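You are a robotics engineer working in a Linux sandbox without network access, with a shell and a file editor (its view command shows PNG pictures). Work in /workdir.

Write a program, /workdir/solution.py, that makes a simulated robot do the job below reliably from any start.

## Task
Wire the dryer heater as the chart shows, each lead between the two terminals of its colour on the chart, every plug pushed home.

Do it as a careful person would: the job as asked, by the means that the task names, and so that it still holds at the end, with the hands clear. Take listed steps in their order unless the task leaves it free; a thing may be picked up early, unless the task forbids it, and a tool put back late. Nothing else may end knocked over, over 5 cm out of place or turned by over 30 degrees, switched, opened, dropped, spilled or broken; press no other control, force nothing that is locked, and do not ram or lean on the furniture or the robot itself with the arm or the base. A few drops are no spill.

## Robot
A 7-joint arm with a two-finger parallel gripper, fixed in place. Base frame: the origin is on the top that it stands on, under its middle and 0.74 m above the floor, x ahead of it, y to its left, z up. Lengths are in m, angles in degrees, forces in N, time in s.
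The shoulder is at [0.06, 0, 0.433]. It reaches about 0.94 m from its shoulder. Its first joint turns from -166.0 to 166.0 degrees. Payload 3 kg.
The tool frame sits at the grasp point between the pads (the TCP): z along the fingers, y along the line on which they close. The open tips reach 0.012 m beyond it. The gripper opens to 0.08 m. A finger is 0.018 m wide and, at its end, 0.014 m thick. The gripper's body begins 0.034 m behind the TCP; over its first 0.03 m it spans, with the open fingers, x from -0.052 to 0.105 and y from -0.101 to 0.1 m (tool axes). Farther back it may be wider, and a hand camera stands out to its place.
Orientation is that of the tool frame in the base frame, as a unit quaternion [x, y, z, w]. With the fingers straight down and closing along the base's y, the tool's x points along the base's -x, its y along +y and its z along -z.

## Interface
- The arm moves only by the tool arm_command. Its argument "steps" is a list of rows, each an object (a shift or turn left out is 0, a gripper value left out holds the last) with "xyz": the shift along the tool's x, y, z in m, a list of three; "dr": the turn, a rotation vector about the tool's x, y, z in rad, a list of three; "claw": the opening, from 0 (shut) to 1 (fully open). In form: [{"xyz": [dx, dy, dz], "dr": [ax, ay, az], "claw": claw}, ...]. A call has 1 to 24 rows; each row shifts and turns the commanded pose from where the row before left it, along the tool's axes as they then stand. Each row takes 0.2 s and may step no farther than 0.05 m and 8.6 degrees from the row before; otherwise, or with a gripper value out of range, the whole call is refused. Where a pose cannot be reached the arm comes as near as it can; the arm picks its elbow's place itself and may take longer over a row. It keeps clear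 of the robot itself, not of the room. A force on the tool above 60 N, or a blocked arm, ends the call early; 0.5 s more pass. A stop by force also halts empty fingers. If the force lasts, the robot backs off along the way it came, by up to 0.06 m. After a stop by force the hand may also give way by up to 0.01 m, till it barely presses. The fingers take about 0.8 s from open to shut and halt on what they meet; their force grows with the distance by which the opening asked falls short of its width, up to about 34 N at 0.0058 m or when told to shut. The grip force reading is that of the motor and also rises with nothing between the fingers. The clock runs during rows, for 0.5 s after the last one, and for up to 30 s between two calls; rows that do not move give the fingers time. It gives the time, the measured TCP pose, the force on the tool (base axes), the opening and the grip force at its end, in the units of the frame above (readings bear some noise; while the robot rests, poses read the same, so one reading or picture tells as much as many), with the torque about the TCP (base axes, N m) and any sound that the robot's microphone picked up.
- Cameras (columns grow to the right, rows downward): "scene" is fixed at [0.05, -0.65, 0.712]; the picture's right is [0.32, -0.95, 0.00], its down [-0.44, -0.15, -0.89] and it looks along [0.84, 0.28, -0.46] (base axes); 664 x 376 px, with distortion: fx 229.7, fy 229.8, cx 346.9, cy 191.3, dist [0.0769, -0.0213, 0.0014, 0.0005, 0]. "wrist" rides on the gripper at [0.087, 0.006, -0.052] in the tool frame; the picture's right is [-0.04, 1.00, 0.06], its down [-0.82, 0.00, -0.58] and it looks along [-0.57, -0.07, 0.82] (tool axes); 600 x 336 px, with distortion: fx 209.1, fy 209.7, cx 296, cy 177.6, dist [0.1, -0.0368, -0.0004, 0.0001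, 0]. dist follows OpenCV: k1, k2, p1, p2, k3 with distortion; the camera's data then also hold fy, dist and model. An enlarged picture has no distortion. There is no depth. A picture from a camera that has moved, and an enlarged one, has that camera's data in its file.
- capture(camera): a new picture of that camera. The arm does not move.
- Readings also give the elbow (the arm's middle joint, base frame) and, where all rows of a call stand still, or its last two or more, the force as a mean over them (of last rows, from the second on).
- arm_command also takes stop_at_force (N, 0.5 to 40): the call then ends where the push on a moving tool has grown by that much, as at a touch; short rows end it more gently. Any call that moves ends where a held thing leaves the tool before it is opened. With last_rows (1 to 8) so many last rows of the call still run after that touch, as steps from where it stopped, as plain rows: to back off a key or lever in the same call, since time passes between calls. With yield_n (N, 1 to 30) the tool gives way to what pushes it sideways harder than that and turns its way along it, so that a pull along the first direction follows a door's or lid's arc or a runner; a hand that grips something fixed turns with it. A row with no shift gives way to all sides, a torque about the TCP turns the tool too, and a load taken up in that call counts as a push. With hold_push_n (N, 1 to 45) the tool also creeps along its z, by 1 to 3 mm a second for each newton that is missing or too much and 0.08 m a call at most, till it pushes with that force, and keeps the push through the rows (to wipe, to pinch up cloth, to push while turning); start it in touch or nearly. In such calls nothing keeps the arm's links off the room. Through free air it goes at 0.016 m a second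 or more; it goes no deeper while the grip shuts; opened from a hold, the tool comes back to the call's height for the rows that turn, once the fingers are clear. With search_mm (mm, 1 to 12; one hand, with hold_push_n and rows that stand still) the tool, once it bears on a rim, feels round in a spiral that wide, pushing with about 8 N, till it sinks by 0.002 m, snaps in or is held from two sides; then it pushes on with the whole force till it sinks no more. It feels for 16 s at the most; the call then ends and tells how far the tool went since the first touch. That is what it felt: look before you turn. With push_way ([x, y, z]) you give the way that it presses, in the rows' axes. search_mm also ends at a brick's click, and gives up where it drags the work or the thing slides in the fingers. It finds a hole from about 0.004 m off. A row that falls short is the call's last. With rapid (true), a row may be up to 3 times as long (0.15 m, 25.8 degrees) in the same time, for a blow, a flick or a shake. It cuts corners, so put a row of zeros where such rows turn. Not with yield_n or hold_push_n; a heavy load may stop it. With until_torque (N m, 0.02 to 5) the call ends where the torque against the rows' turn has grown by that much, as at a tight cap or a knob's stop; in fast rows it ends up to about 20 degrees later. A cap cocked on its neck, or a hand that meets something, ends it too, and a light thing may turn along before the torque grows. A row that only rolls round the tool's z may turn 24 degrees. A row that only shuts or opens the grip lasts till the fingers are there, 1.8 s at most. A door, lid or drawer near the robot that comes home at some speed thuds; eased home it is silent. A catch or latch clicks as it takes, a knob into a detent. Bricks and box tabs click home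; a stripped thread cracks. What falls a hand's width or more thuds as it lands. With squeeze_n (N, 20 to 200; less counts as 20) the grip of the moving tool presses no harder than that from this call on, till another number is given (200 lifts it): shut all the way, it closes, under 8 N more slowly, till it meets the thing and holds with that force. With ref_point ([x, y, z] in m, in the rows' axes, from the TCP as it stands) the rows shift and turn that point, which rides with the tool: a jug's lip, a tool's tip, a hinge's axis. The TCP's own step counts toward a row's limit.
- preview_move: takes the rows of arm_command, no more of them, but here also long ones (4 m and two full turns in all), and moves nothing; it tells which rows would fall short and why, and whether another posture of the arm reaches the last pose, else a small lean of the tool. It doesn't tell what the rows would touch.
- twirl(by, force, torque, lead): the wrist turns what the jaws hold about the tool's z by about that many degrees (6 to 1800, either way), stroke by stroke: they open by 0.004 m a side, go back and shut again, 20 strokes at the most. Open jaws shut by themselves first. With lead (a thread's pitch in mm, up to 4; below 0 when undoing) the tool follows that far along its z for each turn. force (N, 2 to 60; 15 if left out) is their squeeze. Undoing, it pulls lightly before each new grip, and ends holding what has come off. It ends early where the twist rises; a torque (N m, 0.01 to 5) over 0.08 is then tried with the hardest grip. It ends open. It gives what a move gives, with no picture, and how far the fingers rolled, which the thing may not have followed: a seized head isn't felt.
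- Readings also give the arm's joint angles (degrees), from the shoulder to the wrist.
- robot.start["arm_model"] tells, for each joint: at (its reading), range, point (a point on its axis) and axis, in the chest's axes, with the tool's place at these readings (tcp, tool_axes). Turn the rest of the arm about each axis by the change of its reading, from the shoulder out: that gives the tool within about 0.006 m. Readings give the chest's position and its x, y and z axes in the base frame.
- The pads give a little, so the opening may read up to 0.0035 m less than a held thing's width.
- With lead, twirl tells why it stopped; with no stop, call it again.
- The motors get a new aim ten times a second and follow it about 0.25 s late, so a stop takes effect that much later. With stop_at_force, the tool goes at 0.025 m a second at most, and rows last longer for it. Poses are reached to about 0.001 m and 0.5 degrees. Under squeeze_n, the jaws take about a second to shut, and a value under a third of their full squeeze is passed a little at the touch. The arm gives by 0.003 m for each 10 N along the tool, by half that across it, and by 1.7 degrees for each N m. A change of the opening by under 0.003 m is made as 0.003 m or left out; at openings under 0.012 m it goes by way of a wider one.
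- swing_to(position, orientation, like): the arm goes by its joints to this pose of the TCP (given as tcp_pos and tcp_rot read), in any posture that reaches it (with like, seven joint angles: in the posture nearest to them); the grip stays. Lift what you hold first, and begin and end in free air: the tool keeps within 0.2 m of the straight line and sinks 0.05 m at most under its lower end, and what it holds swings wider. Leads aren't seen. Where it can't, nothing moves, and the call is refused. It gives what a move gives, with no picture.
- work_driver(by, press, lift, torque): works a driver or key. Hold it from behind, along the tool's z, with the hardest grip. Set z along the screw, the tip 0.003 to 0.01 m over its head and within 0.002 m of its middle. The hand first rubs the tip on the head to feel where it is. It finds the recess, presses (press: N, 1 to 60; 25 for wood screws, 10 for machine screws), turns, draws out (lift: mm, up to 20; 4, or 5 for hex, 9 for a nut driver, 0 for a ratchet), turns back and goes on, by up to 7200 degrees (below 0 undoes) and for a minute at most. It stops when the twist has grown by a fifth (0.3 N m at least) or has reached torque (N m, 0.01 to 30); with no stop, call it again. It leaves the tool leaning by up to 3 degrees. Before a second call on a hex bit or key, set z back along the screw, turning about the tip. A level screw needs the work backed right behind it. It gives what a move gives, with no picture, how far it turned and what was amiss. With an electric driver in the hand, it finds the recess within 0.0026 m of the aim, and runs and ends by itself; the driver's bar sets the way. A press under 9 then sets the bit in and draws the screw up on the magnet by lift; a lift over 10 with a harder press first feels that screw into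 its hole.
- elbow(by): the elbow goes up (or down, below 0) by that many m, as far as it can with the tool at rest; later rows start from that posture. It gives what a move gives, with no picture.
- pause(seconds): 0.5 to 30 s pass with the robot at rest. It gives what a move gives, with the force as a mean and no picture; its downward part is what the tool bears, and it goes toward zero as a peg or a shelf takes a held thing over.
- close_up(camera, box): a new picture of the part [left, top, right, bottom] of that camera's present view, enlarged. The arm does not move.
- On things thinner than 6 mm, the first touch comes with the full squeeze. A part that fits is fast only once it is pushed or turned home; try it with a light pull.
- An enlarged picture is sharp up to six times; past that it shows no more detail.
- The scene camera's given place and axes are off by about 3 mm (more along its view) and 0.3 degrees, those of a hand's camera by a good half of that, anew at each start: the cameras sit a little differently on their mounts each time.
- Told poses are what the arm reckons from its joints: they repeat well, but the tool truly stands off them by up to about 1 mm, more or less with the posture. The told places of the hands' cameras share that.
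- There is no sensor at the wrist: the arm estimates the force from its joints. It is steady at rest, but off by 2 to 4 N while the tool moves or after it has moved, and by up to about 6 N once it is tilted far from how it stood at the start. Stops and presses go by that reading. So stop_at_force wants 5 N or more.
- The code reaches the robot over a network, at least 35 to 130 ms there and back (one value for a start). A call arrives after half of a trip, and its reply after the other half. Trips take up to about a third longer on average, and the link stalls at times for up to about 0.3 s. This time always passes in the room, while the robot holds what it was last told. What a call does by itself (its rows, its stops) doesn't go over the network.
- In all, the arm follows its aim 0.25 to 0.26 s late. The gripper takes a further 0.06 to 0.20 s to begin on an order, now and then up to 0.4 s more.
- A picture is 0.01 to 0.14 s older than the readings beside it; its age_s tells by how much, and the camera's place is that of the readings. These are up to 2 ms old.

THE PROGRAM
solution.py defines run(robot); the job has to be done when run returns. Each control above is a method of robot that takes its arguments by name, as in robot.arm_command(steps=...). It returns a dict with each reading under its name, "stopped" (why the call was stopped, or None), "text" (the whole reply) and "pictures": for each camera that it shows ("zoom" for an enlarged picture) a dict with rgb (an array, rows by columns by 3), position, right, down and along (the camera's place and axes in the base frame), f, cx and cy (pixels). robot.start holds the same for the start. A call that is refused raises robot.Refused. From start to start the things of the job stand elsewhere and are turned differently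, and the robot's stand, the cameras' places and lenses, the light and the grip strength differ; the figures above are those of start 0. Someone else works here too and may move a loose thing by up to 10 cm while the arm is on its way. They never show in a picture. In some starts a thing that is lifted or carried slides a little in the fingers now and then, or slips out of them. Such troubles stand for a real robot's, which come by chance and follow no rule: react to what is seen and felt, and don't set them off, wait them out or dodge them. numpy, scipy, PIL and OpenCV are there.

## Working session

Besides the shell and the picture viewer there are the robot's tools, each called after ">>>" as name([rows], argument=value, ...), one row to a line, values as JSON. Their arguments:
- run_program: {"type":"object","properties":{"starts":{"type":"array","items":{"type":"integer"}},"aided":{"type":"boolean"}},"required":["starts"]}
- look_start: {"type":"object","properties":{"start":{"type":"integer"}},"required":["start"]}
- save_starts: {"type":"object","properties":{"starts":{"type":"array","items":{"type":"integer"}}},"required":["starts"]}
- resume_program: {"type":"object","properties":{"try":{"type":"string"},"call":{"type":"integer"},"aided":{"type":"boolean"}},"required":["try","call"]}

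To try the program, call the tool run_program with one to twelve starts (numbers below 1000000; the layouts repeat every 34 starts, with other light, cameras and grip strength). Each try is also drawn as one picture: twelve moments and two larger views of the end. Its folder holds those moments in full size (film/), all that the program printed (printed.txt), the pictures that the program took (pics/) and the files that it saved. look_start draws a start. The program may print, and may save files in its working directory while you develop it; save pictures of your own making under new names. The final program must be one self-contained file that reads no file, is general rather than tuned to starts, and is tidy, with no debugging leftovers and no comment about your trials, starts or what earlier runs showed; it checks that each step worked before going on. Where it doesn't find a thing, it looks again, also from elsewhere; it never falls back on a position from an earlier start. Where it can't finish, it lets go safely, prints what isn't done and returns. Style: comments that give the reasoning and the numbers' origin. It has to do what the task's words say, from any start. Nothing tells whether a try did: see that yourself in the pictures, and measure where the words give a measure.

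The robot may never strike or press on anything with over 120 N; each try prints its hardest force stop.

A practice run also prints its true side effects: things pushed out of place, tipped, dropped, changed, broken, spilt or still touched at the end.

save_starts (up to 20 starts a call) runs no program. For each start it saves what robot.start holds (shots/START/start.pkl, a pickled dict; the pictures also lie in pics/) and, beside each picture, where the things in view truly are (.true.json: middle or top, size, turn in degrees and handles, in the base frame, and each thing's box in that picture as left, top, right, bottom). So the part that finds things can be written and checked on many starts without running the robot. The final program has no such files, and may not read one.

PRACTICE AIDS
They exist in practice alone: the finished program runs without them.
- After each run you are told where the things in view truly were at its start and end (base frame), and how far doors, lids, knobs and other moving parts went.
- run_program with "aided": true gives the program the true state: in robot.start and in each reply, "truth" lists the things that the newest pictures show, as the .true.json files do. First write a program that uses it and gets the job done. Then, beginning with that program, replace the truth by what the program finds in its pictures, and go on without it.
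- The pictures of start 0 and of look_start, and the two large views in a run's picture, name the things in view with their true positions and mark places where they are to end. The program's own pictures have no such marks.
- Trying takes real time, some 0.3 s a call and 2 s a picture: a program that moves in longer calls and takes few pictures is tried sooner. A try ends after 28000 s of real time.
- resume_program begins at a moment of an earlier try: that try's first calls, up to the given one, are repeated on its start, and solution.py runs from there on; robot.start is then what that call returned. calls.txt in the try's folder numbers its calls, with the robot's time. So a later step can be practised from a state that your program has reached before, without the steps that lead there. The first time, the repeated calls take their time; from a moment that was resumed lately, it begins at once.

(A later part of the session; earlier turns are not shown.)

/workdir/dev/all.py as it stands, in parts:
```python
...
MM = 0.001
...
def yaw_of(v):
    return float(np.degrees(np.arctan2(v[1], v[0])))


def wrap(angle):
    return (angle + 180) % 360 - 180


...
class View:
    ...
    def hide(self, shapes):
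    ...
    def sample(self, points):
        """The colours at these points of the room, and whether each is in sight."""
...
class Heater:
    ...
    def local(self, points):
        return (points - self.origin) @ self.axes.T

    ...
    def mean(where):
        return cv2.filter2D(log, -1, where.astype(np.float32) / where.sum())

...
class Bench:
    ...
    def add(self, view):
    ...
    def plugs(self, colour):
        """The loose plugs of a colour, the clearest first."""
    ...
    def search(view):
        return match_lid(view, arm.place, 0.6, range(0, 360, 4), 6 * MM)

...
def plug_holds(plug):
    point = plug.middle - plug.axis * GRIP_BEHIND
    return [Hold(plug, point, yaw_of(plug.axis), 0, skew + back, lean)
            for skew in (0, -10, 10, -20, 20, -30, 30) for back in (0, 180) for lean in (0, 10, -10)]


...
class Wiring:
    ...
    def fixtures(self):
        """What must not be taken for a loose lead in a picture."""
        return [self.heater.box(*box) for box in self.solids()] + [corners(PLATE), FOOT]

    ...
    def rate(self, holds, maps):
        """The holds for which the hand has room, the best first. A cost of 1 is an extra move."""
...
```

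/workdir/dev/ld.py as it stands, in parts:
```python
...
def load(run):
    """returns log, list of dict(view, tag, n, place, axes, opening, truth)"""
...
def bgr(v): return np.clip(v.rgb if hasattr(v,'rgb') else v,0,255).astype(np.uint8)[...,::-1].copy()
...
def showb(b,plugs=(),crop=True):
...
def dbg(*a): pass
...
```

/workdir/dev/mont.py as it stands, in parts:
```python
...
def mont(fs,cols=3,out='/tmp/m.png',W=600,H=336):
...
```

```bash
cd /workdir; cat dev/tx dev/show.py; dev/tx runs/017_start6 runs/017_start1; grep SURVEY runs/017_start6/dbg.txt; ls shots; ls runs/017_start6
```

```text
#!/usr/bin/env python3
import sys,re
for r in sys.argv[1:]:
    out='== '+r
    for l in open(f'/workdir/runs/{r.split("/")[-1]}/dbg.txt'):
        if not re.match('[A-Z]|refused|no stage',l) or l.startswith(('TIP','SURVEY')): continue
        l=re.sub(r'\.(?=[ \]])','',re.sub(' +',' ',l.strip())).replace('[ ','[').replace(' ]',']')
        l=l.replace('dist 0 ','').replace('skew 0 ','').replace('lean 0 ','').replace('clutter 0.00','').replace('BETTER 0 0 0.0','').replace('score ','').replace('pitch ','p').replace('yaw ','y')
        l=re.sub(r'TOUCH \[\S+ \S+ (\S+)\]',r'T\1',l);l=re.sub(r'FIT \[\S+ \S+ (\S+)\]',r'z\1',l);l=re.sub(r'GAP \d \[\S+ (\S+) \S+\]',r'gap\1',l)
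        l=re.sub(r'GRIP (\S+)',lambda m:'G%.1f'%(1000*float(m[1])),l)
        out+=('\n'+l[5:] if l.startswith('HOLD') else ' '+l[:110])
    print(re.sub(' +',' ',out))
# python3 dev/show.py RUN [cols] : survey pictures of a run, turned so that the heater is on top
exec(open('/workdir/dev/ld.py').read())
L,V=load(sys.argv[1]);ims=[]
for v in V:
    if v['tag']=='survey' and v['val'][0]==0:
        im=bgr(v['view'])[::-1,::-1].copy();cv2.putText(im,str(v['n']),(4,322),0,.8,(0,255,0),2);ims.append(im)
sel=eval(sys.argv[2]) if len(sys.argv)>2 else range(len(ims))
mont([ims[k] for k in sel if k<len(ims)],4,W=400,H=222)
== runs/017_start6
red [-5 -104] cost 0.24 CLEARING z5.4 y-21 p-1.6 0.83 T-1.4 -6.8 G10.4 LAY [20 -150 6] 0 0.37
red [20 -148] cost 0.42 clutter 0.13 CLEARING z4.7 y-4 p1.4 0.81 BETTER 10 0 0.03 T-1.4 -6.1 G10.1 LAY [120 -130 6] 0 0.45
black [-83 -44] skew -20 lean 10 cost 0.36 z4.7 y25 p0.9 0.87 BETTER -20 10 0.0 T-1.6 -6.3 G10.1 ENTER 5 [-0.1 6.9 0.1] PUSH 11.8 9N snap gap1.3 0.9
black [-132 -64] skew -20 lean 10 cost 0.29 z3.9 y44 p0.1 0.89 BETTER -20 10 0.0 T-1.8 -5.7 G10.4 ENTER 1 [0.2 7.6 -1.1] PUSH 10.4 8N snap gap-2.3 0.83
red [69 -136] skew -10 cost 0.60 clutter 0.13 z5.2 y30 p0.9 0.78 BETTER 10 0 0.0 T-1.5 -6.6 G10.1 ENTER 2 [0.2 8.7 -0] PUSH 13.5 9N snap gap0.7 0.77
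red [-6 -129] skew -30 lean -10 cost 0.72 clutter 0.13 z7.8 y-99 p-13.8 0.86 BETTER -10 0 0.03 T2.5 -5.9 G10.1 ENTER 3 [-0.4 4.1 -0.4] PUSH 14.6 26N snap gap-1.5 0.8
yellow [-215 -114] cost 0.77 z4.3 y-26 p0.6 0.84 T-1.8 -6.1 G10.1 ENTER 7 [-0.2 9.5 -0.3] PUSH 14.2 10N snap gap2.1 0.87
yellow [-20 -164] dist 0.09 cost 1.70 clutter 0.01 CORD 0.001 0.7863287 T-1.5 -7.1 G2.8 LAY [120 -171 6] 63 0.31
yellow [34 -137] cost 0.17 z4.9 y67 p0.3 0.77 T-1.6 -6.4 G10.4 ENTER 4 [-0.3 10.4 -0] PUSH 15.1 9N snap gap-0.7 0.69
blue [225 -120] cost 1.03 clutter 0.82 z4.8 y-18 p1.0 0.79 T-1.2 -6.0 G10.1 ENTER 8 [-0.1 9.5 -0.3] PUSH 14.6 7N snap gap2.1 0.77
blue [103 -103] dist 0.1 skew 180 lean -20 cost 6.73 clutter 5.39 CORD 0.0 0.79666626 BETTER 180 -20 2.12 T-0.4 -6.0 G3.4 LAY [161 -180 6] 175 0.78 HELD BACK stopped in row 2: the force on the tool changed by as much as was asked; the commanded pose now lies FAILED
blue [101 -156] dist 0.15 cost 2.10 CORD 0.001 0.7726066 T-1.3 -6.9 G2.8 LAY [103 -219 6] -22 10.03 HELD BACK stopped in row 5: the force on the tool changed by as much as was asked; the commanded pose now lies FAILED
blue [142 -143] dist 0.21 skew 180 cost 2.40 clutter 0.01 CORD 0.0 0.7403707 BETTER 180 0 0.0 T-1.2 -6.8 G2.2 LAY [19 -252 6] 145 22.86 FAILED FAILED FAILED FAILED FAILED FAILED FAILED
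== runs/017_start1
red [17 -52] skew 10 lean 10 cost 0.49 CLEARING z5.1 y-26 p0.2 0.70 BETTER 10 10 0.0 T-1 -6.1 G10.1 LAY [170 -120 6] 0 0.34
yellow [-118 -168] skew 20 cost 0.64 CLEARING z5.9 y-8 p-1.4 0.64 T-0.9 -6.9 G10.3 LAY [30 -130 6] 0 0.33
yellow [-44 -165] cost 0.35 clutter 0.10 CLEARING z6 y60 p0.3 0.83 T-0.7 -6.7 G10.1 LAY [70 -100 6] 0 0.51
black [-29 -104] dist 0.06 cost 1.34 CORD 0.001 0.788584 T-1 -6.6 G2.5 LAY [-39 -210 6] 1 0.27
yellow [48 -117] skew 10 cost 0.08 clutter 0.03 z6.4 y57 p6.8 0.84 3 T9.6 3.5 T9.7 3.6 FAILED
black [-64 -140] cost 0.10 clutter 0.10 z5.5 y42 p-2.0 0.85 3 T-0.8 -6.4 G10.3 refused it found no way there; nothing moved ENTER 1 [-0.1 5.5 -0] PUSH 14.7 26N snap gap0.9 0.75
black [-124 -88] dist 0.05 skew 30 lean 12 cost 2.44 clutter 0.13 CORD 0.0 0.86780906 BETTER 30 12 0.0 T6.5 0.9 T5.7 0.1 FAILED
black [-191 -123] dist 0.13 cost 1.95 CORD 0.005 0.80991036 BETTER 0 0 0.13 T-0.9 -6.5 G2.8 LAY [-183 -159 6] -53 3.56 no stage [0.0896 -0.0073 0.0017] 0.3827694662315731
black [-92 -98] skew -30 lean -10 cost 1.27 clutter 0.27 z8.2 y-90 p-4.4 0.86 BETTER -30 -10 0.93 T-0.9 -9.3 G10.6 ENTER 5 [0.5 -3.3 2.1] SEARCH [-1 6.2 3.1] it sank and bears again, or PUSH 9.4 28N snap gap-0.1 0.81
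yellow [73 -92] cost 0.11 z5.3 y14 p-0.0 0.88 T-0.9 -6.2 G10.1 ENTER 7 [-0.2 5.8 -0] PUSH 12.8 19N snap gap1.1 0.91
yellow [188 -135] dist 0.16 cost 3.02 clutter 1.27 CORD 0.015 0.49665186 BETTER 0 0 0.17 T2.4 -3.2 G6.0 LAY [220 -112 6] 86 5.76 SNAG 0 SNAG 0.1
yellow [264 -68] cost 1.87 clutter 1.25 z5.7 y-50 p-0.2 0.82 T-0.7 -6.4 G10.3 ENTER 4 [0.2 7.4 0.2] PUSH 13.4 23N snap gap0.1 0.82
red [148 -116] cost 0.69 z4.7 y38 p-0.0 0.71 T-0.9 -5.7 G10.1 ENTER 2 [-0.3 5.6 -0.5] PUSH 14.8 24N snap gap2.1 0.83
red [-45 -142] dist 0.07 cost 1.57 CORD 0.0 0.77182734 T-1.1 -6.7 G2.3 LAY [-113 -202 6] -28 0.55
red [-87 -166] dist 0.03 cost 1.16 CORD 0.0 0.7705072 T-1 -6.6 G2.5 LAY [-90 -200 6] 0 0.38
red [-58 -174] cost 0.01 z5.3 y-53 p0.6 0.74 T-0.7 -6.0 G10.3 ENTER 3 [-0.1 5.6 0.5] PUSH 14.5 36N snap gap0.5 0.73
blue [266 4] dist 0.04 lean 12 cost 1.76 CORD 0.001 0.7898543 BETTER 0 12 0.0 T-1 -6.6 G3.0 LAY [240 -160 6] 0 0.32
blue [238 -114] cost 0.41 z4.8 y9 p-0.1 0.76 T-0.8 -5.7 G10.1 ENTER 6 [-0.3 8.2 -0.7] PUSH 13.6 21N snap gap0.9 0.81
blue [215 -106] dist 0.04 skew 180 cost 1.54 clutter 0.03 CORD 0.0 0.7755803 BETTER 180 0 0.0 T-0.9 -6.5 G2.8 LAY [196 -160 6] 175 0.12
blue [207 -120] skew 10 cost 0.61 clutter 0.48 z4.9 y-31 p0.4 0.69 T-0.9 -5.8 G10.3 ENTER 8 [-0.3 6.1 -0.6] PUSH 12.7 26N snap gap1.9 0.76
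SURVEY bla[-84. -42.]24/1.00 bla[-134.  -68.]30/0.95 red[  48. -124.]-24/0.97 red[  -4. -102.]-18/0.96 yel[-214. -110.]-24/1.00 yel[-264.  -86.]-24/0.98 blu[174. -98.]-18/0.98 blu[ 228. -116.]-18/0.96 front -0.286
SURVEY bla[-84. -42.]24/1.00 bla[-134.  -68.]30/0.98 red[  60. -138.]6/0.97 red[  20. -146.]-6/0.88 yel[-264.  -86.]-24/0.97 yel[-214. -112.]-24/0.90 blu[174. -98.]-18/0.99 blu[ 228. -116.]-18/0.96 front -0.286
SURVEY bla[-84. -42.]24/1.00 bla[-134.  -68.]30/0.95 red[  68. -134.]30/0.99 red[ 120. -128.]-18/0.98 yel[-214. -110.]-24/0.98 yel[-264.  -86.]-24/0.98 blu[174. -98.]-18/1.00 blu[ 226. -118.]-18/0.99 front -0.286
SURVEY bla[-134.  -62.]42/1.00 red[  68. -134.]30/1.00 red[ 120. -128.]-18/0.98 yel[-264.  -86.]-24/0.99 yel[-214. -112.]-24/0.93 blu[ 226. -118.]-18/0.99 blu[174. -98.]-18/0.99 front -0.286
SURVEY red[  68. -134.]30/1.00 red[ 120. -128.]-18/0.99 yel[-264.  -86.]-24/0.99 yel[-214. -112.]-24/0.90 blu[174. -98.]-18/0.99 blu[ 226. -118.]-18/0.97 front -0.286
SURVEY red[  -4. -130.]-102/1.00 yel[-264.  -86.]-24/0.97 yel[-214. -110.]-24/0.85 blu[ 226. -118.]-18/1.00 blu[174. -98.]-18/1.00 front -0.286
SURVEY yel[-264.  -86.]-24/0.99 yel[-214. -112.]-24/0.96 blu[ 226. -118.]-18/0.99 blu[ 174. -100.]-18/0.99 front -0.286
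SURVEY yel[-106. -132.]66/0.88 blu[174. -98.]-18/0.99 blu[ 228. -116.]-18/0.97 front -0.286
SURVEY yel[  32. -136.]66/0.89 blu[ 228. -116.]-18/0.96 blu[176. -98.]-18/0.85 front -0.286
SURVEY blu[ 226. -118.]-18/0.99 blu[174. -98.]-18/0.98 front -0.286
SURVEY blu[176. -32.]-48/0.95 front -0.286
SURVEY blu[178. -38.]-48/0.98 front -0.286
SURVEY blu[172. -36.]-42/1.00 front -0.286
SURVEY front -0.286
SURVEY front -0.286
SURVEY front -0.286
SURVEY front -0.286
SURVEY front -0.286
SURVEY front -0.286
SURVEY front -0.286
SURVEY front -0.286
0
1
10
11
12
13
14
15
16
17
18
19
2
20
21
22
23
24
25
26
27
28
29
3
30
31
32
33
34
35
36
37
38
39
4
40
41
42
43
44
45
46
47
5
6
7
8
9
calls.txt
dbg.txt
film
film.png
log.pkl
pics
printed.txt
solution.py
```

```bash
cd /workdir; cat dev/mont.py; python3 dev/show.py 017_start6 "[0,1,2,3,4,5,6,7,8,9,10,11]"
```

```text
import sys,cv2,numpy as np
def mont(fs,cols=3,out='/tmp/m.png',W=600,H=336):
    ims=[]
    for f in fs:
        im=cv2.imread(f) if isinstance(f,str) else f
        s=min(W/im.shape[1],H/im.shape[0]); im=cv2.resize(im,None,fx=s,fy=s,interpolation=cv2.INTER_AREA if s<1 else cv2.INTER_CUBIC)[:H,:W]
        if im.ndim==2: im=np.dstack([im]*3)
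        c=np.zeros((H,W,3),np.uint8); c[:im.shape[0],:im.shape[1]]=im
        if isinstance(f,str): cv2.putText(c,f.split('/')[-1][:-4],(3,12),0,.45,(0,255,0),1)
        ims.append(c)
    while len(ims)%cols: ims.append(np.zeros((H,W,3),np.uint8))
    cv2.imwrite(out,np.vstack([np.hstack(ims[i:i+cols]) for i in range(0,len(ims),cols)]))
if __name__=='__main__':
    mont(sys.argv[2:],int(sys.argv[1]))
```

View /tmp/m.png

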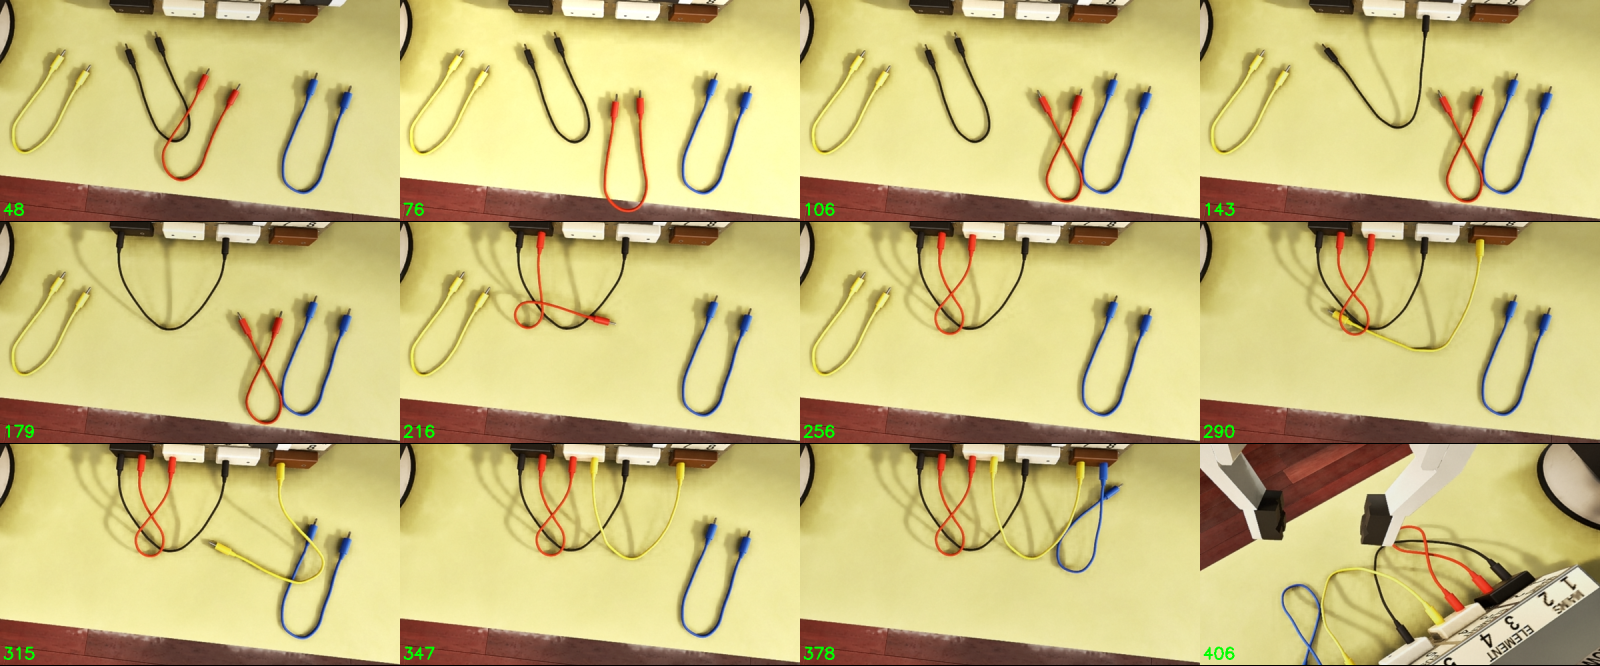

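```bash
cd /workdir; cat > dev/drags.py <<'EOF'
# extracts (path of the held plug, mate before, mate after) from runs -> /tmp/drags.pkl
exec(open('/workdir/dev/ld.py').read())
import re
def parse(l): return [(m[1],np.array([float(m[2]),float(m[3])]),float(m[4]),float(m[5])) for m in re.finditer(r'(\w{3})\[ *(\S+) +(\S+?) *\](\S+)/(\S+)',l)]
out=[]
for run in sys.argv[1:]:
    run=run.split('/')[-1]
    L=pickle.load(open(f'/workdir/runs/{run}/log.pkl','rb'))
    h=Heater(*[e['value'] for e in L if e['call']=='keep' and e['name']=='h'][-1])
    R={e['n']:e['reply'] for e in L if 'reply' in e and 'tcp_pos' in e['reply']}
    rounds=[];n=0
    for l in open(f'/workdir/runs/{run}/dbg.txt'):
        m=re.match(r' +#(\d+)',l)
        if m: n=int(m[1])
        if l.startswith('SURVEY'): rounds.append(dict(n=n,plugs=parse(l)))
        if l.startswith('HOLD'): rounds[-1].update(colour=l.split()[1][:3],dist=float(re.search(r'dist (\S+)',l)[1]))
        if l.startswith('GRIP'): rounds[-1]['g']=n
    for a,b in zip(rounds,rounds[1:]):
        if 'g' not in a or a['dist']>0: continue
        path=[]
        for k in range(a['g'],b['n']):
            if k in R:
                if R[k]['grip_width']>.015: break
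                ax=Rotation.from_quat(R[k]['tcp_rot']).as_matrix()
                path.append([*(h.local(np.array(R[k]['tcp_pos']))/MM),wrap(yaw_of(-ax[:,0])-h.yaw)])
        path=np.array(path)
        own=[p for p in a['plugs'] if p[0]==a['colour']];aft=[p for p in b['plugs'] if p[0]==a['colour']]
        if len(own)<2 or not aft or len(path)<2: continue
        own.sort(key=lambda p:np.linalg.norm(p[1]-path[0,:2]));aft.sort(key=lambda p:-np.linalg.norm(p[1]-path[-1,:2]))
        out.append(dict(run=run,n=a['n'],n2=b['n'],colour=a['colour'],path=path,first=own[0],mate=own[1],after=aft[0]))
        print(run,a['n'],a['colour'],own[0][1],own[0][2],'->',path[-1].round()[[0,1,3]],'| mate',own[1][1],own[1][2],'->',aft[0][1],aft[0][2])
pickle.dump(out,open('/tmp/drags.pkl','wb'))
EOF
python3 dev/drags.py runs/016_* runs/017_* runs/015_* | sed 's/\. */ /g; s/  */ /g'
```

```text
016_start0 52 bla [ -44 -100 ] 15 0 -> [ 25 -15 -0 ] | mate [ -98 -104 ] 21 0 -> [-100 -102 ] 39 0
016_start0 122 yel [-212 -40 ] -21 0 -> [106 -14 -0 ] | mate [-266 -24 ] -15 0 -> [-64 -96 ] 51 0
016_start0 197 blu [146 -78 ] -33 0 -> [ 58 -15 -0 ] | mate [ 192 -108 ] -33 0 -> [200 -98 ] -51 0
016_start0 358 red [ -58 -102 ] -21 0 -> [-106 -14 -0 ] | mate [ 36 -192 ] -51 0 -> [ 38 -182 ] -81 0
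017_start1 46 red [ 18 -50 ] -22 0 -> [ 171 -122 -0 ] | mate [ 68 -76 ] -28 0 -> [ 124 -122 ] 44 0
017_start1 74 yel [-118 -166 ] -10 0 -> [ 30 -131 -0 ] | mate [ -66 -174 ] -4 0 -> [ -46 -164 ] 62 0
017_start1 102 yel [ -46 -164 ] 62 0 -> [ 71 -100 -0 ] | mate [ 30 -128 ] -10 0 -> [ 44 -116 ] 56 0
017_start1 182 bla [ -66 -138 ] 44 0 -> [-146 -14 0 ] | mate [ -38 -146 ] -4 0 -> [-72 -88 ] -94 0
017_start1 317 yel [ 72 -90 ] 14 0 -> [110 -14 -0 ] | mate [ 48 -116 ] 56 0 -> [ 44 -100 ] 92 0
017_start1 422 red [ 146 -114 ] 38 0 -> [-111 -14 -0 ] | mate [200 -72 ] 26 0 -> [ 12 -98 ] -58 0
017_start1 572 blu [ 238 -112 ] 8 0 -> [ 60 -15 -0 ] | mate [288 -82 ] 8 0 -> [252 -86 ] -64 0
017_start17 48 red [ 82 -112 ] 10 0 -> [ 171 -120 0 ] | mate [ 28 -124 ] 10 0 -> [ 34 -124 ] 34 0
017_start17 77 blu [244 14 ] -2 0 -> [140 -82 0 ] | mate [300 10 ] -2 0 -> [254 -46 ] -14 0
017_start17 109 blu [142 -72 ] 10 0 -> [ 60 -14 -0 ] | mate [254 -46 ] -14 0 -> [240 -52 ] -44 0
017_start17 228 bla [ -48 -122 ] 4 0 -> [ 25 -13 -0 ] | mate [-104 -124 ] 10 0 -> [-110 -110 ] 58 0
017_start17 305 red [ 36 -126 ] 34 0 -> [-111 -14 -0 ] | mate [ 170 -112 ] -14 0 -> [ 132 -154 ] -92 0
017_start17 440 yel [-136 -164 ] 10 0 -> [110 -13 0 ] | mate [-194 -156 ] 10 0 -> [ -96 -144 ] 82 0
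017_start43 49 bla [-122 -98 ] -43 0 -> [ 25 -14 0 ] | mate [-164 -52 ] -37 0 -> [-172 -28 ] 35 0
017_start43 152 red [ 56 -84 ] 5 0 -> [-111 -15 0 ] | mate [112 -80 ] 5 0 -> [ 66 -80 ] -61 0
017_start43 276 blu [ 64 -146 ] 23 0 -> [146 -16 -0 ] | mate [ 32 -158 ] 17 0 -> [ 12 -132 ] 65 0
017_start43 364 yel [ -50 -168 ] 65 0 -> [111 -14 0 ] | mate [-100 -140 ] 77 0 -> [ -80 -144 ] 125 0
017_start6 48 red [ -4 -102 ] -18 0 -> [ 21 -150 -0 ] | mate [ 48 -124 ] -24 0 -> [ 60 -138 ] 6 0
017_start6 76 red [ 20 -146 ] -6 0 -> [ 120 -130 0 ] | mate [ 60 -138 ] 6 0 -> [ 68 -134 ] 30 0
017_start6 106 bla [-84 -42 ] 24 0 -> [ 25 -18 -0 ] | mate [-134 -68 ] 30 0 -> [-134 -62 ] 42 0
017_start6 179 red [ 68 -134 ] 30 0 -> [-110 -15 -0 ] | mate [ 120 -128 ] -18 0 -> [ -4 -130 ] -102 0
017_start6 256 yel [-214 -112 ] -24 0 -> [110 -14 -0 ] | mate [-264 -86 ] -24 0 -> [-106 -132 ] 66 0
017_start6 347 blu [ 226 -118 ] -18 0 -> [145 -14 -0 ] | mate [174 -98 ] -18 0 -> [176 -32 ] -48 0
```

```bash
cd /workdir; cat > dev/t_link.py <<'EOF'
import pickle,numpy as np,itertools
from scipy.optimize import minimize
np.set_printoptions(precision=2,suppress=True,linewidth=200)
D=pickle.load(open('/tmp/drags.pkl','rb'))
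phi,psi=np.meshgrid(np.radians(np.arange(-90,91,2.)),np.radians(np.arange(-170,171,2.)));phi=phi.ravel();psi=psi.ravel()
def sim(d,l1,l2,k1,k2,mu):
    # complex numbers: x + i y ; plug axis = i*exp(i yaw)
    apex=-1j*l1*np.exp(1j*phi);end=apex+1j*l2*np.exp(1j*(phi+psi));E=k1*phi**2/2+k2*psi**2/2
    P0=complex(*d['first'][1]);y0=np.radians(d['first'][2]);P1=complex(*d['path'][-1,:2]);M=complex(*d['mate'][1]);Q=None
    for t in np.linspace(0,1,12):
        P=P0+(P1-P0)*t;r=np.exp(1j*y0*(1-t))
        if Q is None: k=np.argmin(E*.1+abs(P+r*end-M))
        else: k=np.argmin(E+abs(P+r*end-M)+mu*abs(P+r*apex-Q))
        M,Q=P+r*end[k],P+r*apex[k]
    return M,np.degrees(phi[k]+psi[k]),np.degrees(phi[k])
def f(x): return np.mean([np.hypot(5,abs(sim(d,*x)[0]-complex(*d['after'][1]))) for d in D])
x0=np.array([140,150,60,30,.3])
r=minimize(f,x0,method='Nelder-Mead',options=dict(initial_simplex=x0*(1+.3*np.eye(6,5)),maxfev=250));print(r.x,r.fun)
for d in D:
    M,y,p=sim(d,*r.x);print(d['run'][4:],d['colour'],d['after'][1],d['after'][2],'pred',round(M.real),round(M.imag),round(y),'phi',round(p),'err',round(abs(M-complex(*d['after'][1]))),'moved',round(np.linalg.norm(d['after'][1]-d['mate'][1])))
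EOF
time python3 dev/t_link.py
```

```text
[105.11 108.95 136.31 -10.45  -0.05] 27.812739912845327
start0 bla [-100. -102.] 39.0 pred -98 -108 84 phi -8 err 6 moved 3
start0 yel [-64. -96.] 51.0 pred -75 -97 94 phi -44 err 11 moved 214
start0 blu [200. -98.] -51.0 pred 189 -106 -84 phi 12 err 14 moved 13
start0 red [  38. -182.] -81.0 pred 23 -184 -138 phi 32 err 16 moved 10
start1 red [ 124. -122.] 44.0 pred 75 -107 20 phi -34 err 51 moved 72
start1 yel [ -46. -164.] 62.0 pred -62 -150 40 phi -12 err 21 moved 22
start1 yel [  44. -116.] 56.0 pred 35 -112 34 phi 14 err 10 moved 18
start1 bla [-72. -88.] -94.0 pred -35 -97 -78 phi 2 err 38 moved 67
start1 yel [  44. -100.] 92.0 pred 35 -99 82 phi 18 err 9 moved 16
start1 red [ 12. -98.] -58.0 pred 70 -104 -98 phi 44 err 58 moved 190
start1 blu [252. -86.] -64.0 pred 242 -94 -92 phi 44 err 13 moved 36
start17 red [  34. -124.] 34.0 pred 39 -131 44 phi -32 err 9 moved 6
start17 blu [254. -46.] -14.0 pred 274 -62 -32 phi 46 err 26 moved 72
start17 blu [240. -52.] -44.0 pred 240 -57 -74 phi 46 err 5 moved 15
start17 bla [-110. -110.] 58.0 pred -106 -124 94 phi -12 err 14 moved 15
start17 red [ 132. -154.] -92.0 pred 63 -126 -108 phi 42 err 75 moved 57
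start17 yel [ -96. -144.] 82.0 pred -51 -147 118 phi -38 err 46 moved 99
start43 bla [-172.  -28.] 35.0 pred -159 -58 76 phi -48 err 33 moved 25
start43 red [ 66. -80.] -61.0 pred 73 -92 -92 phi 46 err 14 moved 46
start43 blu [  12. -132.] 65.0 pred 32 -164 114 phi -8 err 38 moved 33
start43 yel [ -80. -144.] 125.0 pred -36 -165 126 phi -34 err 49 moved 20
start6 red [  60. -138.] 6.0 pred 35 -146 -2 phi 6 err 26 moved 18
start6 red [  68. -134.] 30.0 pred 72 -134 22 phi -4 err 4 moved 9
start6 bla [-134.  -62.] 42.0 pred -131 -75 72 phi -30 err 13 moved 6
start6 red [  -4. -130.] -102.0 pred 64 -127 -108 phi 42 err 68 moved 124
start6 yel [-106. -132.] 66.0 pred -65 -122 106 phi -42 err 42 moved 165
start6 blu [176. -32.] -48.0 pred 164 -14 -18 phi -8 err 22 moved 66
real	0m10.988s
user	0m9.803s
sys	0m1.352s
```

```bash
cd /workdir; cat > /tmp/p.py <<'EOF'
import pickle,numpy as np,cv2
D=pickle.load(open('/tmp/drags.pkl','rb'))
im=np.full((460,900,3),255,np.uint8);C=dict(bla=(0,0,0),red=(0,0,255),yel=(0,180,200),blu=(255,0,0))
pt=lambda p:(int(250+p[0]*1.6),int(110-p[1]*1.6))
for g in range(-150,401,50): cv2.line(im,pt((g,70)),pt((g,-250)),(225,)*3);cv2.line(im,pt((-160,-g+50)),pt((410,-g+50)),(225,)*3)
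cv2.circle(im,pt((0,0)),5,(0,150,0),-1)
for d in D:
    y=np.radians(d['first'][2]);s=np.sign((d['mate'][1]-d['first'][1])@[np.cos(y),np.sin(y)])
    a=(d['mate'][1]-d['path'][-1,:2])*[s,1];b=(d['after'][1]-d['path'][-1,:2])*[s,1]
    cv2.line(im,pt(a),pt(b),C[d['colour']],1);cv2.circle(im,pt(b),3,C[d['colour']],-1)
    t=np.radians(d['after'][2]);cv2.line(im,pt(b),pt(b+12*np.array([-np.sin(t)*s,np.cos(t)])),C[d['colour']],3)
cv2.imwrite('/tmp/m.png',im)
EOF
python3 /tmp/p.py
```

```text
(no output)
```

View /tmp/m.png

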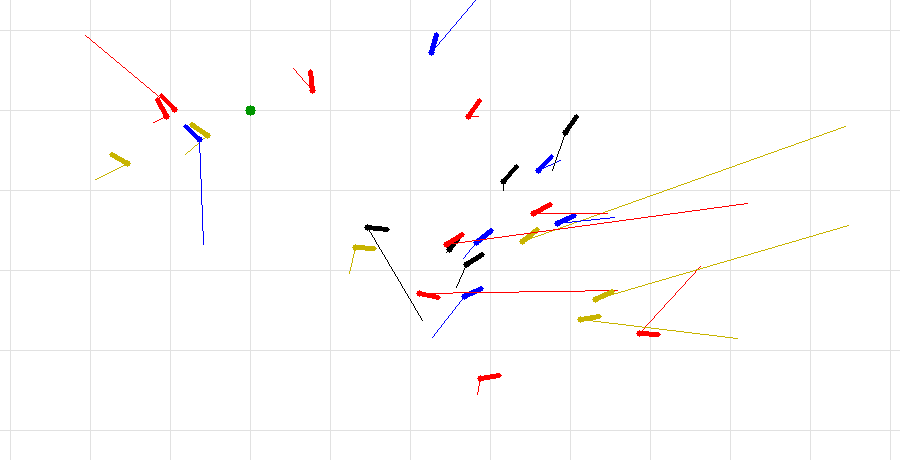

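```bash
cd /workdir; python3 dev/show.py 017_start1 "[3,4,6,8,10,11,13,14,15,16,18,20]"; grep -A14 "SURVEY red\[ 12" runs/017_start1/dbg.txt | cut -c1-220 | head -8;  grep SURVEY runs/017_start1/dbg.txt | tail -8
```

```text
SURVEY red[ 124. -122.]44/1.00 red[ 172. -116.]-4/0.81 yel[  44. -100.]92/1.00 blu[300.  60.]14/0.95 blu[248.  40.]14/0.95 front -0.288
   #354 preview_move every row is in reach
HOLD yellow [ 188. -135.] dist 0.16 skew 0 lean 0 cost 3.02 clutter 1.27 
travel [ 0.5689 -0.1772  0.1246] 90 [ -19.   31.   -0.  127.   -0.   21. -109.] 0.0
   #355 swing 0 473.8 [0.52, -0.1407, 0.2142] [0.1, 0.6, -1.4] 0.0202 [-11, 11, -4, 141, -25, 27, -81]  
   #356 swing 0 475.2 [0.5694, -0.1772, 0.1247] [0.5, -0.6, -0.3] 0.0202 [-20, 31, 1, 127, -1, 21, -108]  
   #358 close_up 
travel [ 0.6489 -0.1772  0.1246] 90 [ -18.   40.    1.  111.   -2.   30. -106.] 0.0
SURVEY red[ 12. -98.]-58/0.83 blu[250.  38.]26/0.94 blu[302.  58.]14/0.92 front -0.288
SURVEY red[ -58. -152.]-64/1.00 blu[248.  42.]26/0.94 blu[300.  60.]26/0.91 front -0.288
SURVEY red[ -56. -172.]-52/0.98 blu[248.  42.]26/0.94 blu[300.  60.]26/0.92 front -0.288
SURVEY blu[248.  42.]26/0.93 blu[302.  56.]20/0.93 front -0.288
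SURVEY blu[ 238. -112.]8/1.00 blu[288. -82.]8/0.95 front -0.288
SURVEY blu[252. -86.]-64/1.00 front -0.288
SURVEY blu[ 208. -118.]-34/0.99 front -0.288
SURVEY front -0.288
```

View /tmp/m.png

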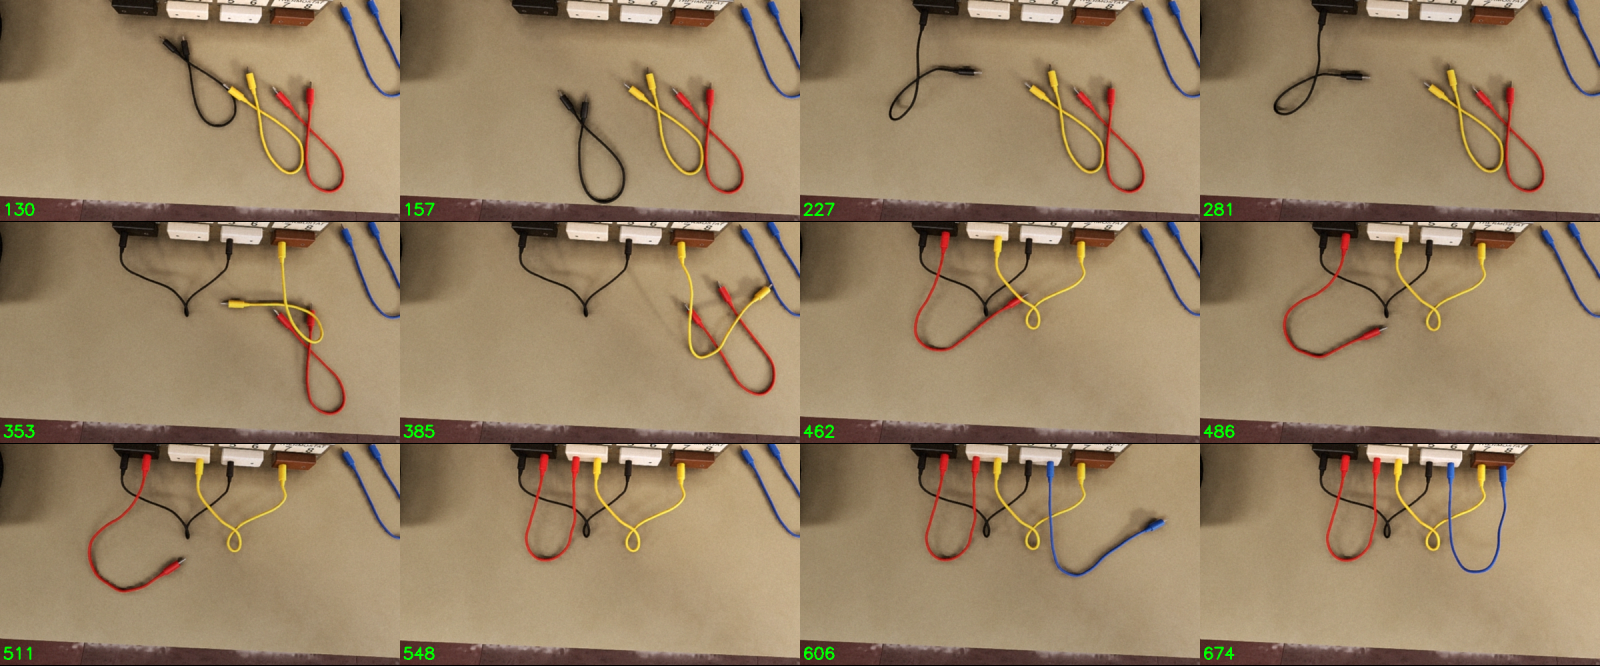

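```bash
cd /workdir; grep -A8 "SURVEY blu\[252" runs/017_start1/dbg.txt | cut -c1-260 | head -12; grep -A60 "SURVEY blu\[252" runs/017_start1/dbg.txt | grep -c preview; grep "^heater" runs/017_start1/dbg.txt; python3 - <<'EOF'
import pickle
L=pickle.load(open('/workdir/runs/017_start1/log.pkl','rb'))
print(L[0]['reply']['arm_model']['range'])
import collections,re
c=collections.Counter()
for r in ('017_start1','017_start6','017_start17','017_start43','016_start0'):
    for e in pickle.load(open(f'/workdir/runs/{r}/log.pkl','rb')):
        if e['call']=='preview_move': c[re.sub(r'-?[\d.]+','N',e['reply']['text'])[-230:]]+=1
for k,v in c.most_common(12): print(v,k)
EOF
grep -B12 -A3 "HELD BACK" runs/017_start17/dbg.txt | cut -c1-200; grep -m1 -B6 -A3 "HELD BACK" runs/017_start6/dbg.txt | cut -c1-200
```

```text
SURVEY blu[252. -86.]-64/1.00 front -0.288
   #607 preview_move every row is in reach
HOLD blue [ 215. -106.] dist 0.04 skew 180 lean 0 cost 1.54 clutter 0.03 
travel [ 0.6507 -0.0774  0.1246] -159 [ -45.   46.   37.  112.  -46.   37. -179.] 0.8
   #608 swing 0 860.8 [0.5616, -0.0917, 0.2145] [1.1, 0.8, 0.3] 0.0202 [-29, 16, 20, 133, -32, 35, -127]  
   #609 swing 0 862.8 [0.6506, -0.077, 0.1245] [-0.6, 1.1, 0.1] 0.0202 [-44, 46, 36, 112, -45, 37, -179]  
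   #611 close_up 
travel [ 0.6794 -0.1521  0.1246] -159 [ -47.   51.   36.  103.  -43.   41. -189.] 0.8
   #612 swing 0 865.3 [0.6791, -0.1524, 0.1245] [0.8, 1.0, 0.3] 0.0202 [-47, 50, 35, 102, -43, 41, -188]  
8
heater [ 0.4829 -0.0167 -0.0001] 81.72 1.0395 0.0002839178617486198
heater [ 0.4824 -0.0163 -0.0004] 81.64 1.0404 0.00016398997871376844
[[-164.0, 164.0], [-99.0, 99.0], [-164.0, 164.0], [6.0, 174.0], [-164.0, 164.0], [-33.0, 179.0], [-209.0, 119.0]]
287 every row is in reach
2 would fall short: row N (row N: joint N at its end (N is at the shoulder); short by N m and N degrees; another posture of the arm reaches the last pose)
1 would fall short: row N, N (row N: joint N at its end (N is at the shoulder); short by N m and N degrees; another posture of the arm reaches the last pose)
   #90 arm_c 1 92.0 [0.4314, 0.6325, 0.1229] [0.7, -0.5, -1.6] 0.0302 [52, 59, 7, 71, 4, 52, -114]  
   #91 arm_c 5 93.6 [0.4322, 0.6322, 0.0394] [0.7, -0.9, 1.3] 0.0302 [53, 71, 7, 63, 2, 49, -114]  
   #92 arm_c 11 96.5 [0.4318, 0.6326, 0.0103] [-2.4, -0.5, 2.5] 0.0301 [53, 76, 7, 58, 2, 49, -114]  stopped in row 11: the force on the tool changed by as much as was asked; the commanded po
TOUCH [ 0.2  0.6 -0.7] -7.0
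   #93 arm_c 1 97.3 [0.432, 0.6324, 0.0112] [-0.6, -0.6, 0.4] 0.0302 [53, 75, 7, 58, 2, 49, -114]  
   #94 arm_c 2 98.6 [0.4321, 0.6323, 0.0113] [1.5, -0.9, 0.8] 0.0102 [53, 75, 7, 58, 2, 49, -114]  
GRIP 0.0102
TIP [-28.6   0.   11.8]
   #95 arm_c 3 101.9 [0.4318, 0.6315, 0.0777] [2.0, 0.7, -1.1] 0.0101 [51, 65, 8, 68, 1, 50, -113]  
travel [0.3574 0.4568 0.0779] 140 [ 47.  39.   8. 124.  13.  17. -98.] 0.0
   #96 preview_move every row is in reach
   #97 arm_c 4 105.3 [0.4091, 0.5778, 0.078] [1.0, 1.2, -0.9] 0.0101 [49, 54, 8, 90, 4, 37, -107]  stopped in row 3: the force on the tool changed by as much as was asked; the commanded pos
HELD BACK stopped in row 3: the force on the tool changed by as much as was asked; the commanded pose now lies on the row's line, as far along as the tool got
travel [0.4321 0.6323 0.078 ] 168 [  53.   66.    7.   68.    4.   51. -115.] 0.6
   #98 preview_move every row is in reach
   #99 arm_c 2 108.3 [0.4314, 0.6319, 0.0765] [0.4, -1.3, -0.1] 0.0101 [51, 66, 9, 67, 0, 51, -113]  
TIP [-26.9   0.   -0.2]
LAY [ 161. -180.    6.] 175 0.78
   #396 arm_c 3 518.4 [0.5769, 0.0599, 0.0772] [1.1, 2.6, -1.3] 0.0042 [-21, 41, 26, 131, 26, 3, 85]  
travel [ 0.6516 -0.0027  0.0776] -83 [-22.  47.  18. 110.  12.  30.  64.] 0.1
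   #397 preview_move every row is in reach
   #398 arm_c 4 520.5 [0.5934, 0.0526, 0.0735] [0.0, 6.5, -2.6] 0.0042 [-22, 42, 24, 126, 21, 10, 79]  stopped in row 2: the force on the tool changed by as much as was asked; the commanded pos
HELD BACK stopped in row 2: the force on the tool changed by as much as was asked; the commanded pose now lies on the row's line, as far along as the tool got
travel [0.5773 0.0603 0.0735] -114 [-22.  42.  26. 131.  27.   3.  85.] 0.2
   #399 preview_move every row is in reach
   #400 arm_c 2 521.9 [0.5782, 0.0581, 0.075] [1.3, 0.5, -0.4] 0.0042 [-21, 41, 25, 131, 27, 3, 84]  
```

```bash
cd /workdir; cat > /tmp/t.py <<'EOF'
exec(open('/workdir/dev/ld.py').read())
ims=[]
for run,n,chart in (('017_start1',606,None),('017_start6',347,None),('017_start1',385,None)):
    L,V=load(run);h=Heater(*V[-1]['K']['h'])
    v=[v for v in V if v['n']==n][0]
    w=Wiring(None,h,[0,1,1,2,0,3,2,3]);w.seated=set(v['val'][1]);w.bench.add(v['view'].hide(w.fixtures()))
    ps=w.bench.plugs(3 if n!=385 else 2)[:2]
    for p in ps:
        print(h.local(p.middle)/MM,[(o.skew,o.lean,round(o.cost,2),round(o.clutter,2)) for o in w.rate(plug_holds(p),[w.bench])[:4]])
    ims.append(showb(w.bench,ps)[100:360,660:980])
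    ims.append(bgr(v['view'].sample(w.bench.points)[0])[::-1][100:360,660:980])
mont(ims[::2]+ims[1::2],3,W=480,H=390)
EOF
python3 /tmp/t.py
```

```text
[252.  -86.    5.6] [(-10, 0, np.float64(1.77), np.float64(2.17)), (-30, 0, np.float64(1.79), np.float64(1.8)), (-10, 10, np.float64(1.87), np.float64(2.17)), (-10, -10, np.float64(1.87), np.float64(2.17))]
[ 226.  -118.     5.6] [(0, 0, np.float64(0.66), np.float64(0.82)), (0, 10, np.float64(0.76), np.float64(0.82)), (0, -10, np.float64(0.76), np.float64(0.82)), (10, 0, np.float64(0.76), np.float64(0.9))]
[174.  -98.    5.6] [(10, 0, np.float64(5.86), np.float64(7.28)), (10, 10, np.float64(5.96), np.float64(7.28)), (10, -10, np.float64(5.96), np.float64(7.28)), (0, 0, np.float64(6.0), np.float64(7.5))]
[266.  -66.    5.6] [(0, 0, np.float64(1.0), np.float64(1.25)), (-20, 0, np.float64(1.01), np.float64(1.07)), (-30, 0, np.float64(1.07), np.float64(0.9)), (0, 10, np.float64(1.1), np.float64(1.25))]
```

View /tmp/m.png

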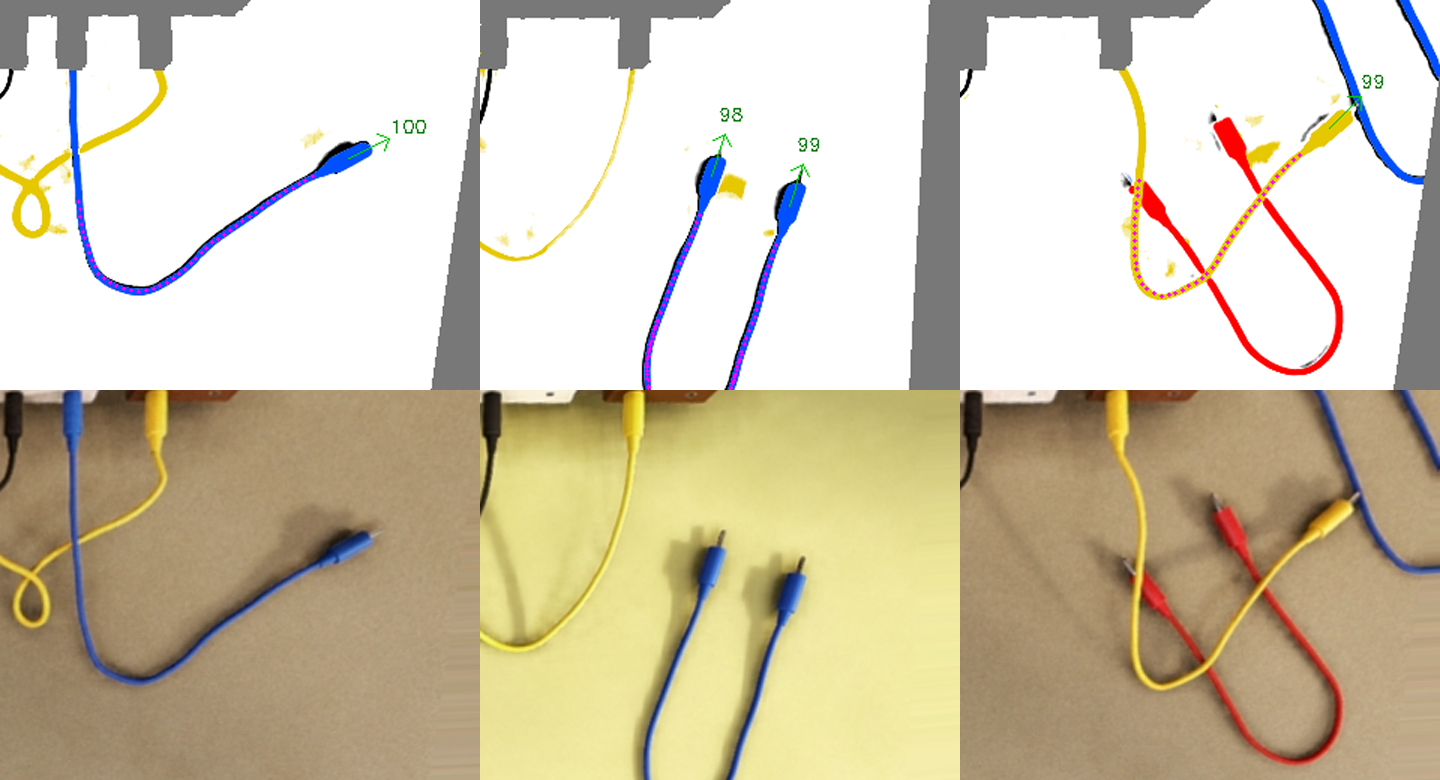

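```bash
cd /workdir; grep -A9 "#402 " runs/017_start6/dbg.txt | cut -c1-200; grep -h -B2 -A3 "^refused\|^no stage" runs/01[67]_*/dbg.txt | cut -c1-170 | head -60; grep -h "swing.*stopped" runs/01[567]_*/dbg.txt | cut -c1-220
```

```text
   #402 arm_c 2 526.8 [0.5779, 0.0578, 0.0134] [3.8, 1.0, 0.4] 0.0403 [-21, 52, 24, 125, 26, -1, 81]  
   #403 arm_c 8 536.0 [0.5777, 0.0581, 0.2278] [0.1, 1.1, -0.9] 0.0403 [-23, 15, 28, 138, 29, 21, 90]  
FAILED
travel [0.3259 0.0177 0.3073] 102 [ 112.   41. -104.  148. -158.  -42.   67.] inf
   #404 preview_move would fall short: row 1 (row 1: joint 7 at its end (1 is at the shoulder); short by 0.157 m and 84.0 degrees; another posture of the arm reaches the l
   #406 close_up 
   #407 close_up 
   #408 close_up 
SURVEY blu[178. -38.]-48/0.98 front -0.286
   #409 preview_move would fall short: row 1, 2 (row 1: joint 7 at its end (1 is at the shoulder); short by 0.063 m and 67.0 degrees; another posture of the arm reaches th
   #203 preview_move every row is in reach
   #204 arm_c 3 251.9 [0.3636, -0.092, 0.0791] [0.6, 0.6, 0.4] 0.0103 [-13, 28, -15, 158, -56, -10, -74]  
refused it found no way there; nothing moved
   #206 preview_move every row is in reach
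   #207 arm_c 3 255.2 [0.3319, -0.0393, 0.0802] [0.7, -0.1, 1.3] 0.0103 [1, 28, -19, 167, -39, -18, -59]  
   #208 arm_c 4 256.8 [0.3332, -0.0301, 0.0484] [-0.1, 0.3, -0.2] 0.0103 [4, 37, -18, 163, -35, -23, -58]  
--
   #275 arm_c 8 358.5 [0.2776, -0.1461, 0.229] [0.0, 1.7, -1.2] 0.0398 [34, 12, -77, 151, -153, -28, 85]  
travel [ 0.4719 -0.1043  0.3046] 82 [ -2.  -8.  -5. 149. -37.  46. -61.] 0.1
no stage [ 0.0896 -0.0073  0.0017] 0.3827694662315731
   #276 swing 0 362.0 [0.3256, -0.1358, 0.2477] [0.3, 0.4, -1.5] 0.0398 [18, -33, -57, 171, -58, 39, -25]  
   #277 swing 0 363.3 [0.3748, -0.1251, 0.2668] [0.1, 0.2, -0.9] 0.0398 [14, -22, -38, 165, -45, 37, -37]  
   #278 swing 0 364.6 [0.4232, -0.1147, 0.2857] [-0.4, -2.4, -0.7] 0.0398 [9, -14, -22, 157, -39, 40, -48]  
--
   #208 arm_c 3 257.0 [0.2126, 0.2202, 0.0778] [-0.9, -0.4, -0.3] 0.0024 [34, 34, -1, 146, -125, -12, -6]  
travel [0.3857 0.1879 0.0779] 150 [   1.   30.   21.  151.   -7.    9. -123.] 0.1
refused it found no way there; nothing moved
   #210 preview_move every row is in reach
   #211 arm_c 2 259.6 [0.2552, 0.2124, 0.0776] [-0.3, -0.3, 0.3] 0.0024 [37, 36, -9, 141, -126, -18, -4]  
refused it found no way there; nothing moved
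   #213 preview_move every row is in reach
   #214 arm_c 2 262.1 [0.2986, 0.204, 0.0781] [-1.3, 1.5, -2.1] 0.0024 [38, 38, -14, 135, -127, -23, -2]  
refused it found no way there; nothing moved
   #216 preview_move every row is in reach
   #217 arm_c 3 266.3 [0.386, 0.188, 0.0781] [-1.6, 0.0, -1.3] 0.0024 [36, 45, -20, 120, -132, -32, 6]  
   #218 arm_c 13 269.4 [0.3856, 0.1875, 0.0141] [-0.8, -1.1, 1.2] 0.0024 [31, 54, -15, 116, -127, -28, 1]  
--
   #36 arm_c 4 35.3 [0.3148, 0.0747, 0.1742] [1.4, 1.6, -1.0] 0.0799 [128, 37, -85, 171, 83, 37, -127]  
travel [0.4376 0.0494 0.3505] 91 [   1.  -22.   -0.  155.   28.   50. -109.] 0.4
no stage [-0.0862  0.0131 -0.0728] 0.4035853347904972
   #37 swing 0 38.7 [0.3765, 0.0621, 0.2622] [1.9, 0.7, -1.6] 0.0799 [35, -23, -33, 170, -3, 29, -78]  
   #38 swing 0 40.4 [0.4374, 0.0499, 0.3506] [2.3, 0.5, -1.1] 0.0799 [1, -22, -1, 155, 27, 50, -108]  
   #40 close_up 
--
GAP 1 [ 0.4 -1.1 -0. ] 0.76
travel [0.4377 0.0433 0.3048] 91 [ 10. -13.   5. 154. -31.  50. -54.] 0.3
no stage [ 0.0212 -0.0125 -0.0088] 0.12041413449303899
   #146 swing 0 190.7 [0.3646, 0.0781, 0.2128] [0.2, 0.2, -0.7] 0.0205 [0, -9, 16, 168, -22, 24, -53]  
   #147 swing 0 191.8 [0.4014, 0.0608, 0.2588] [-0.4, 0.5, -0.6] 0.0205 [4, -12, 10, 161, -25, 38, -55]  
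   #148 swing 0 192.8 [0.4381, 0.0429, 0.3053] [-0.1, 1.4, 0.1] 0.0205 [10, -12, 4, 153, -30, 50, -54]  
```

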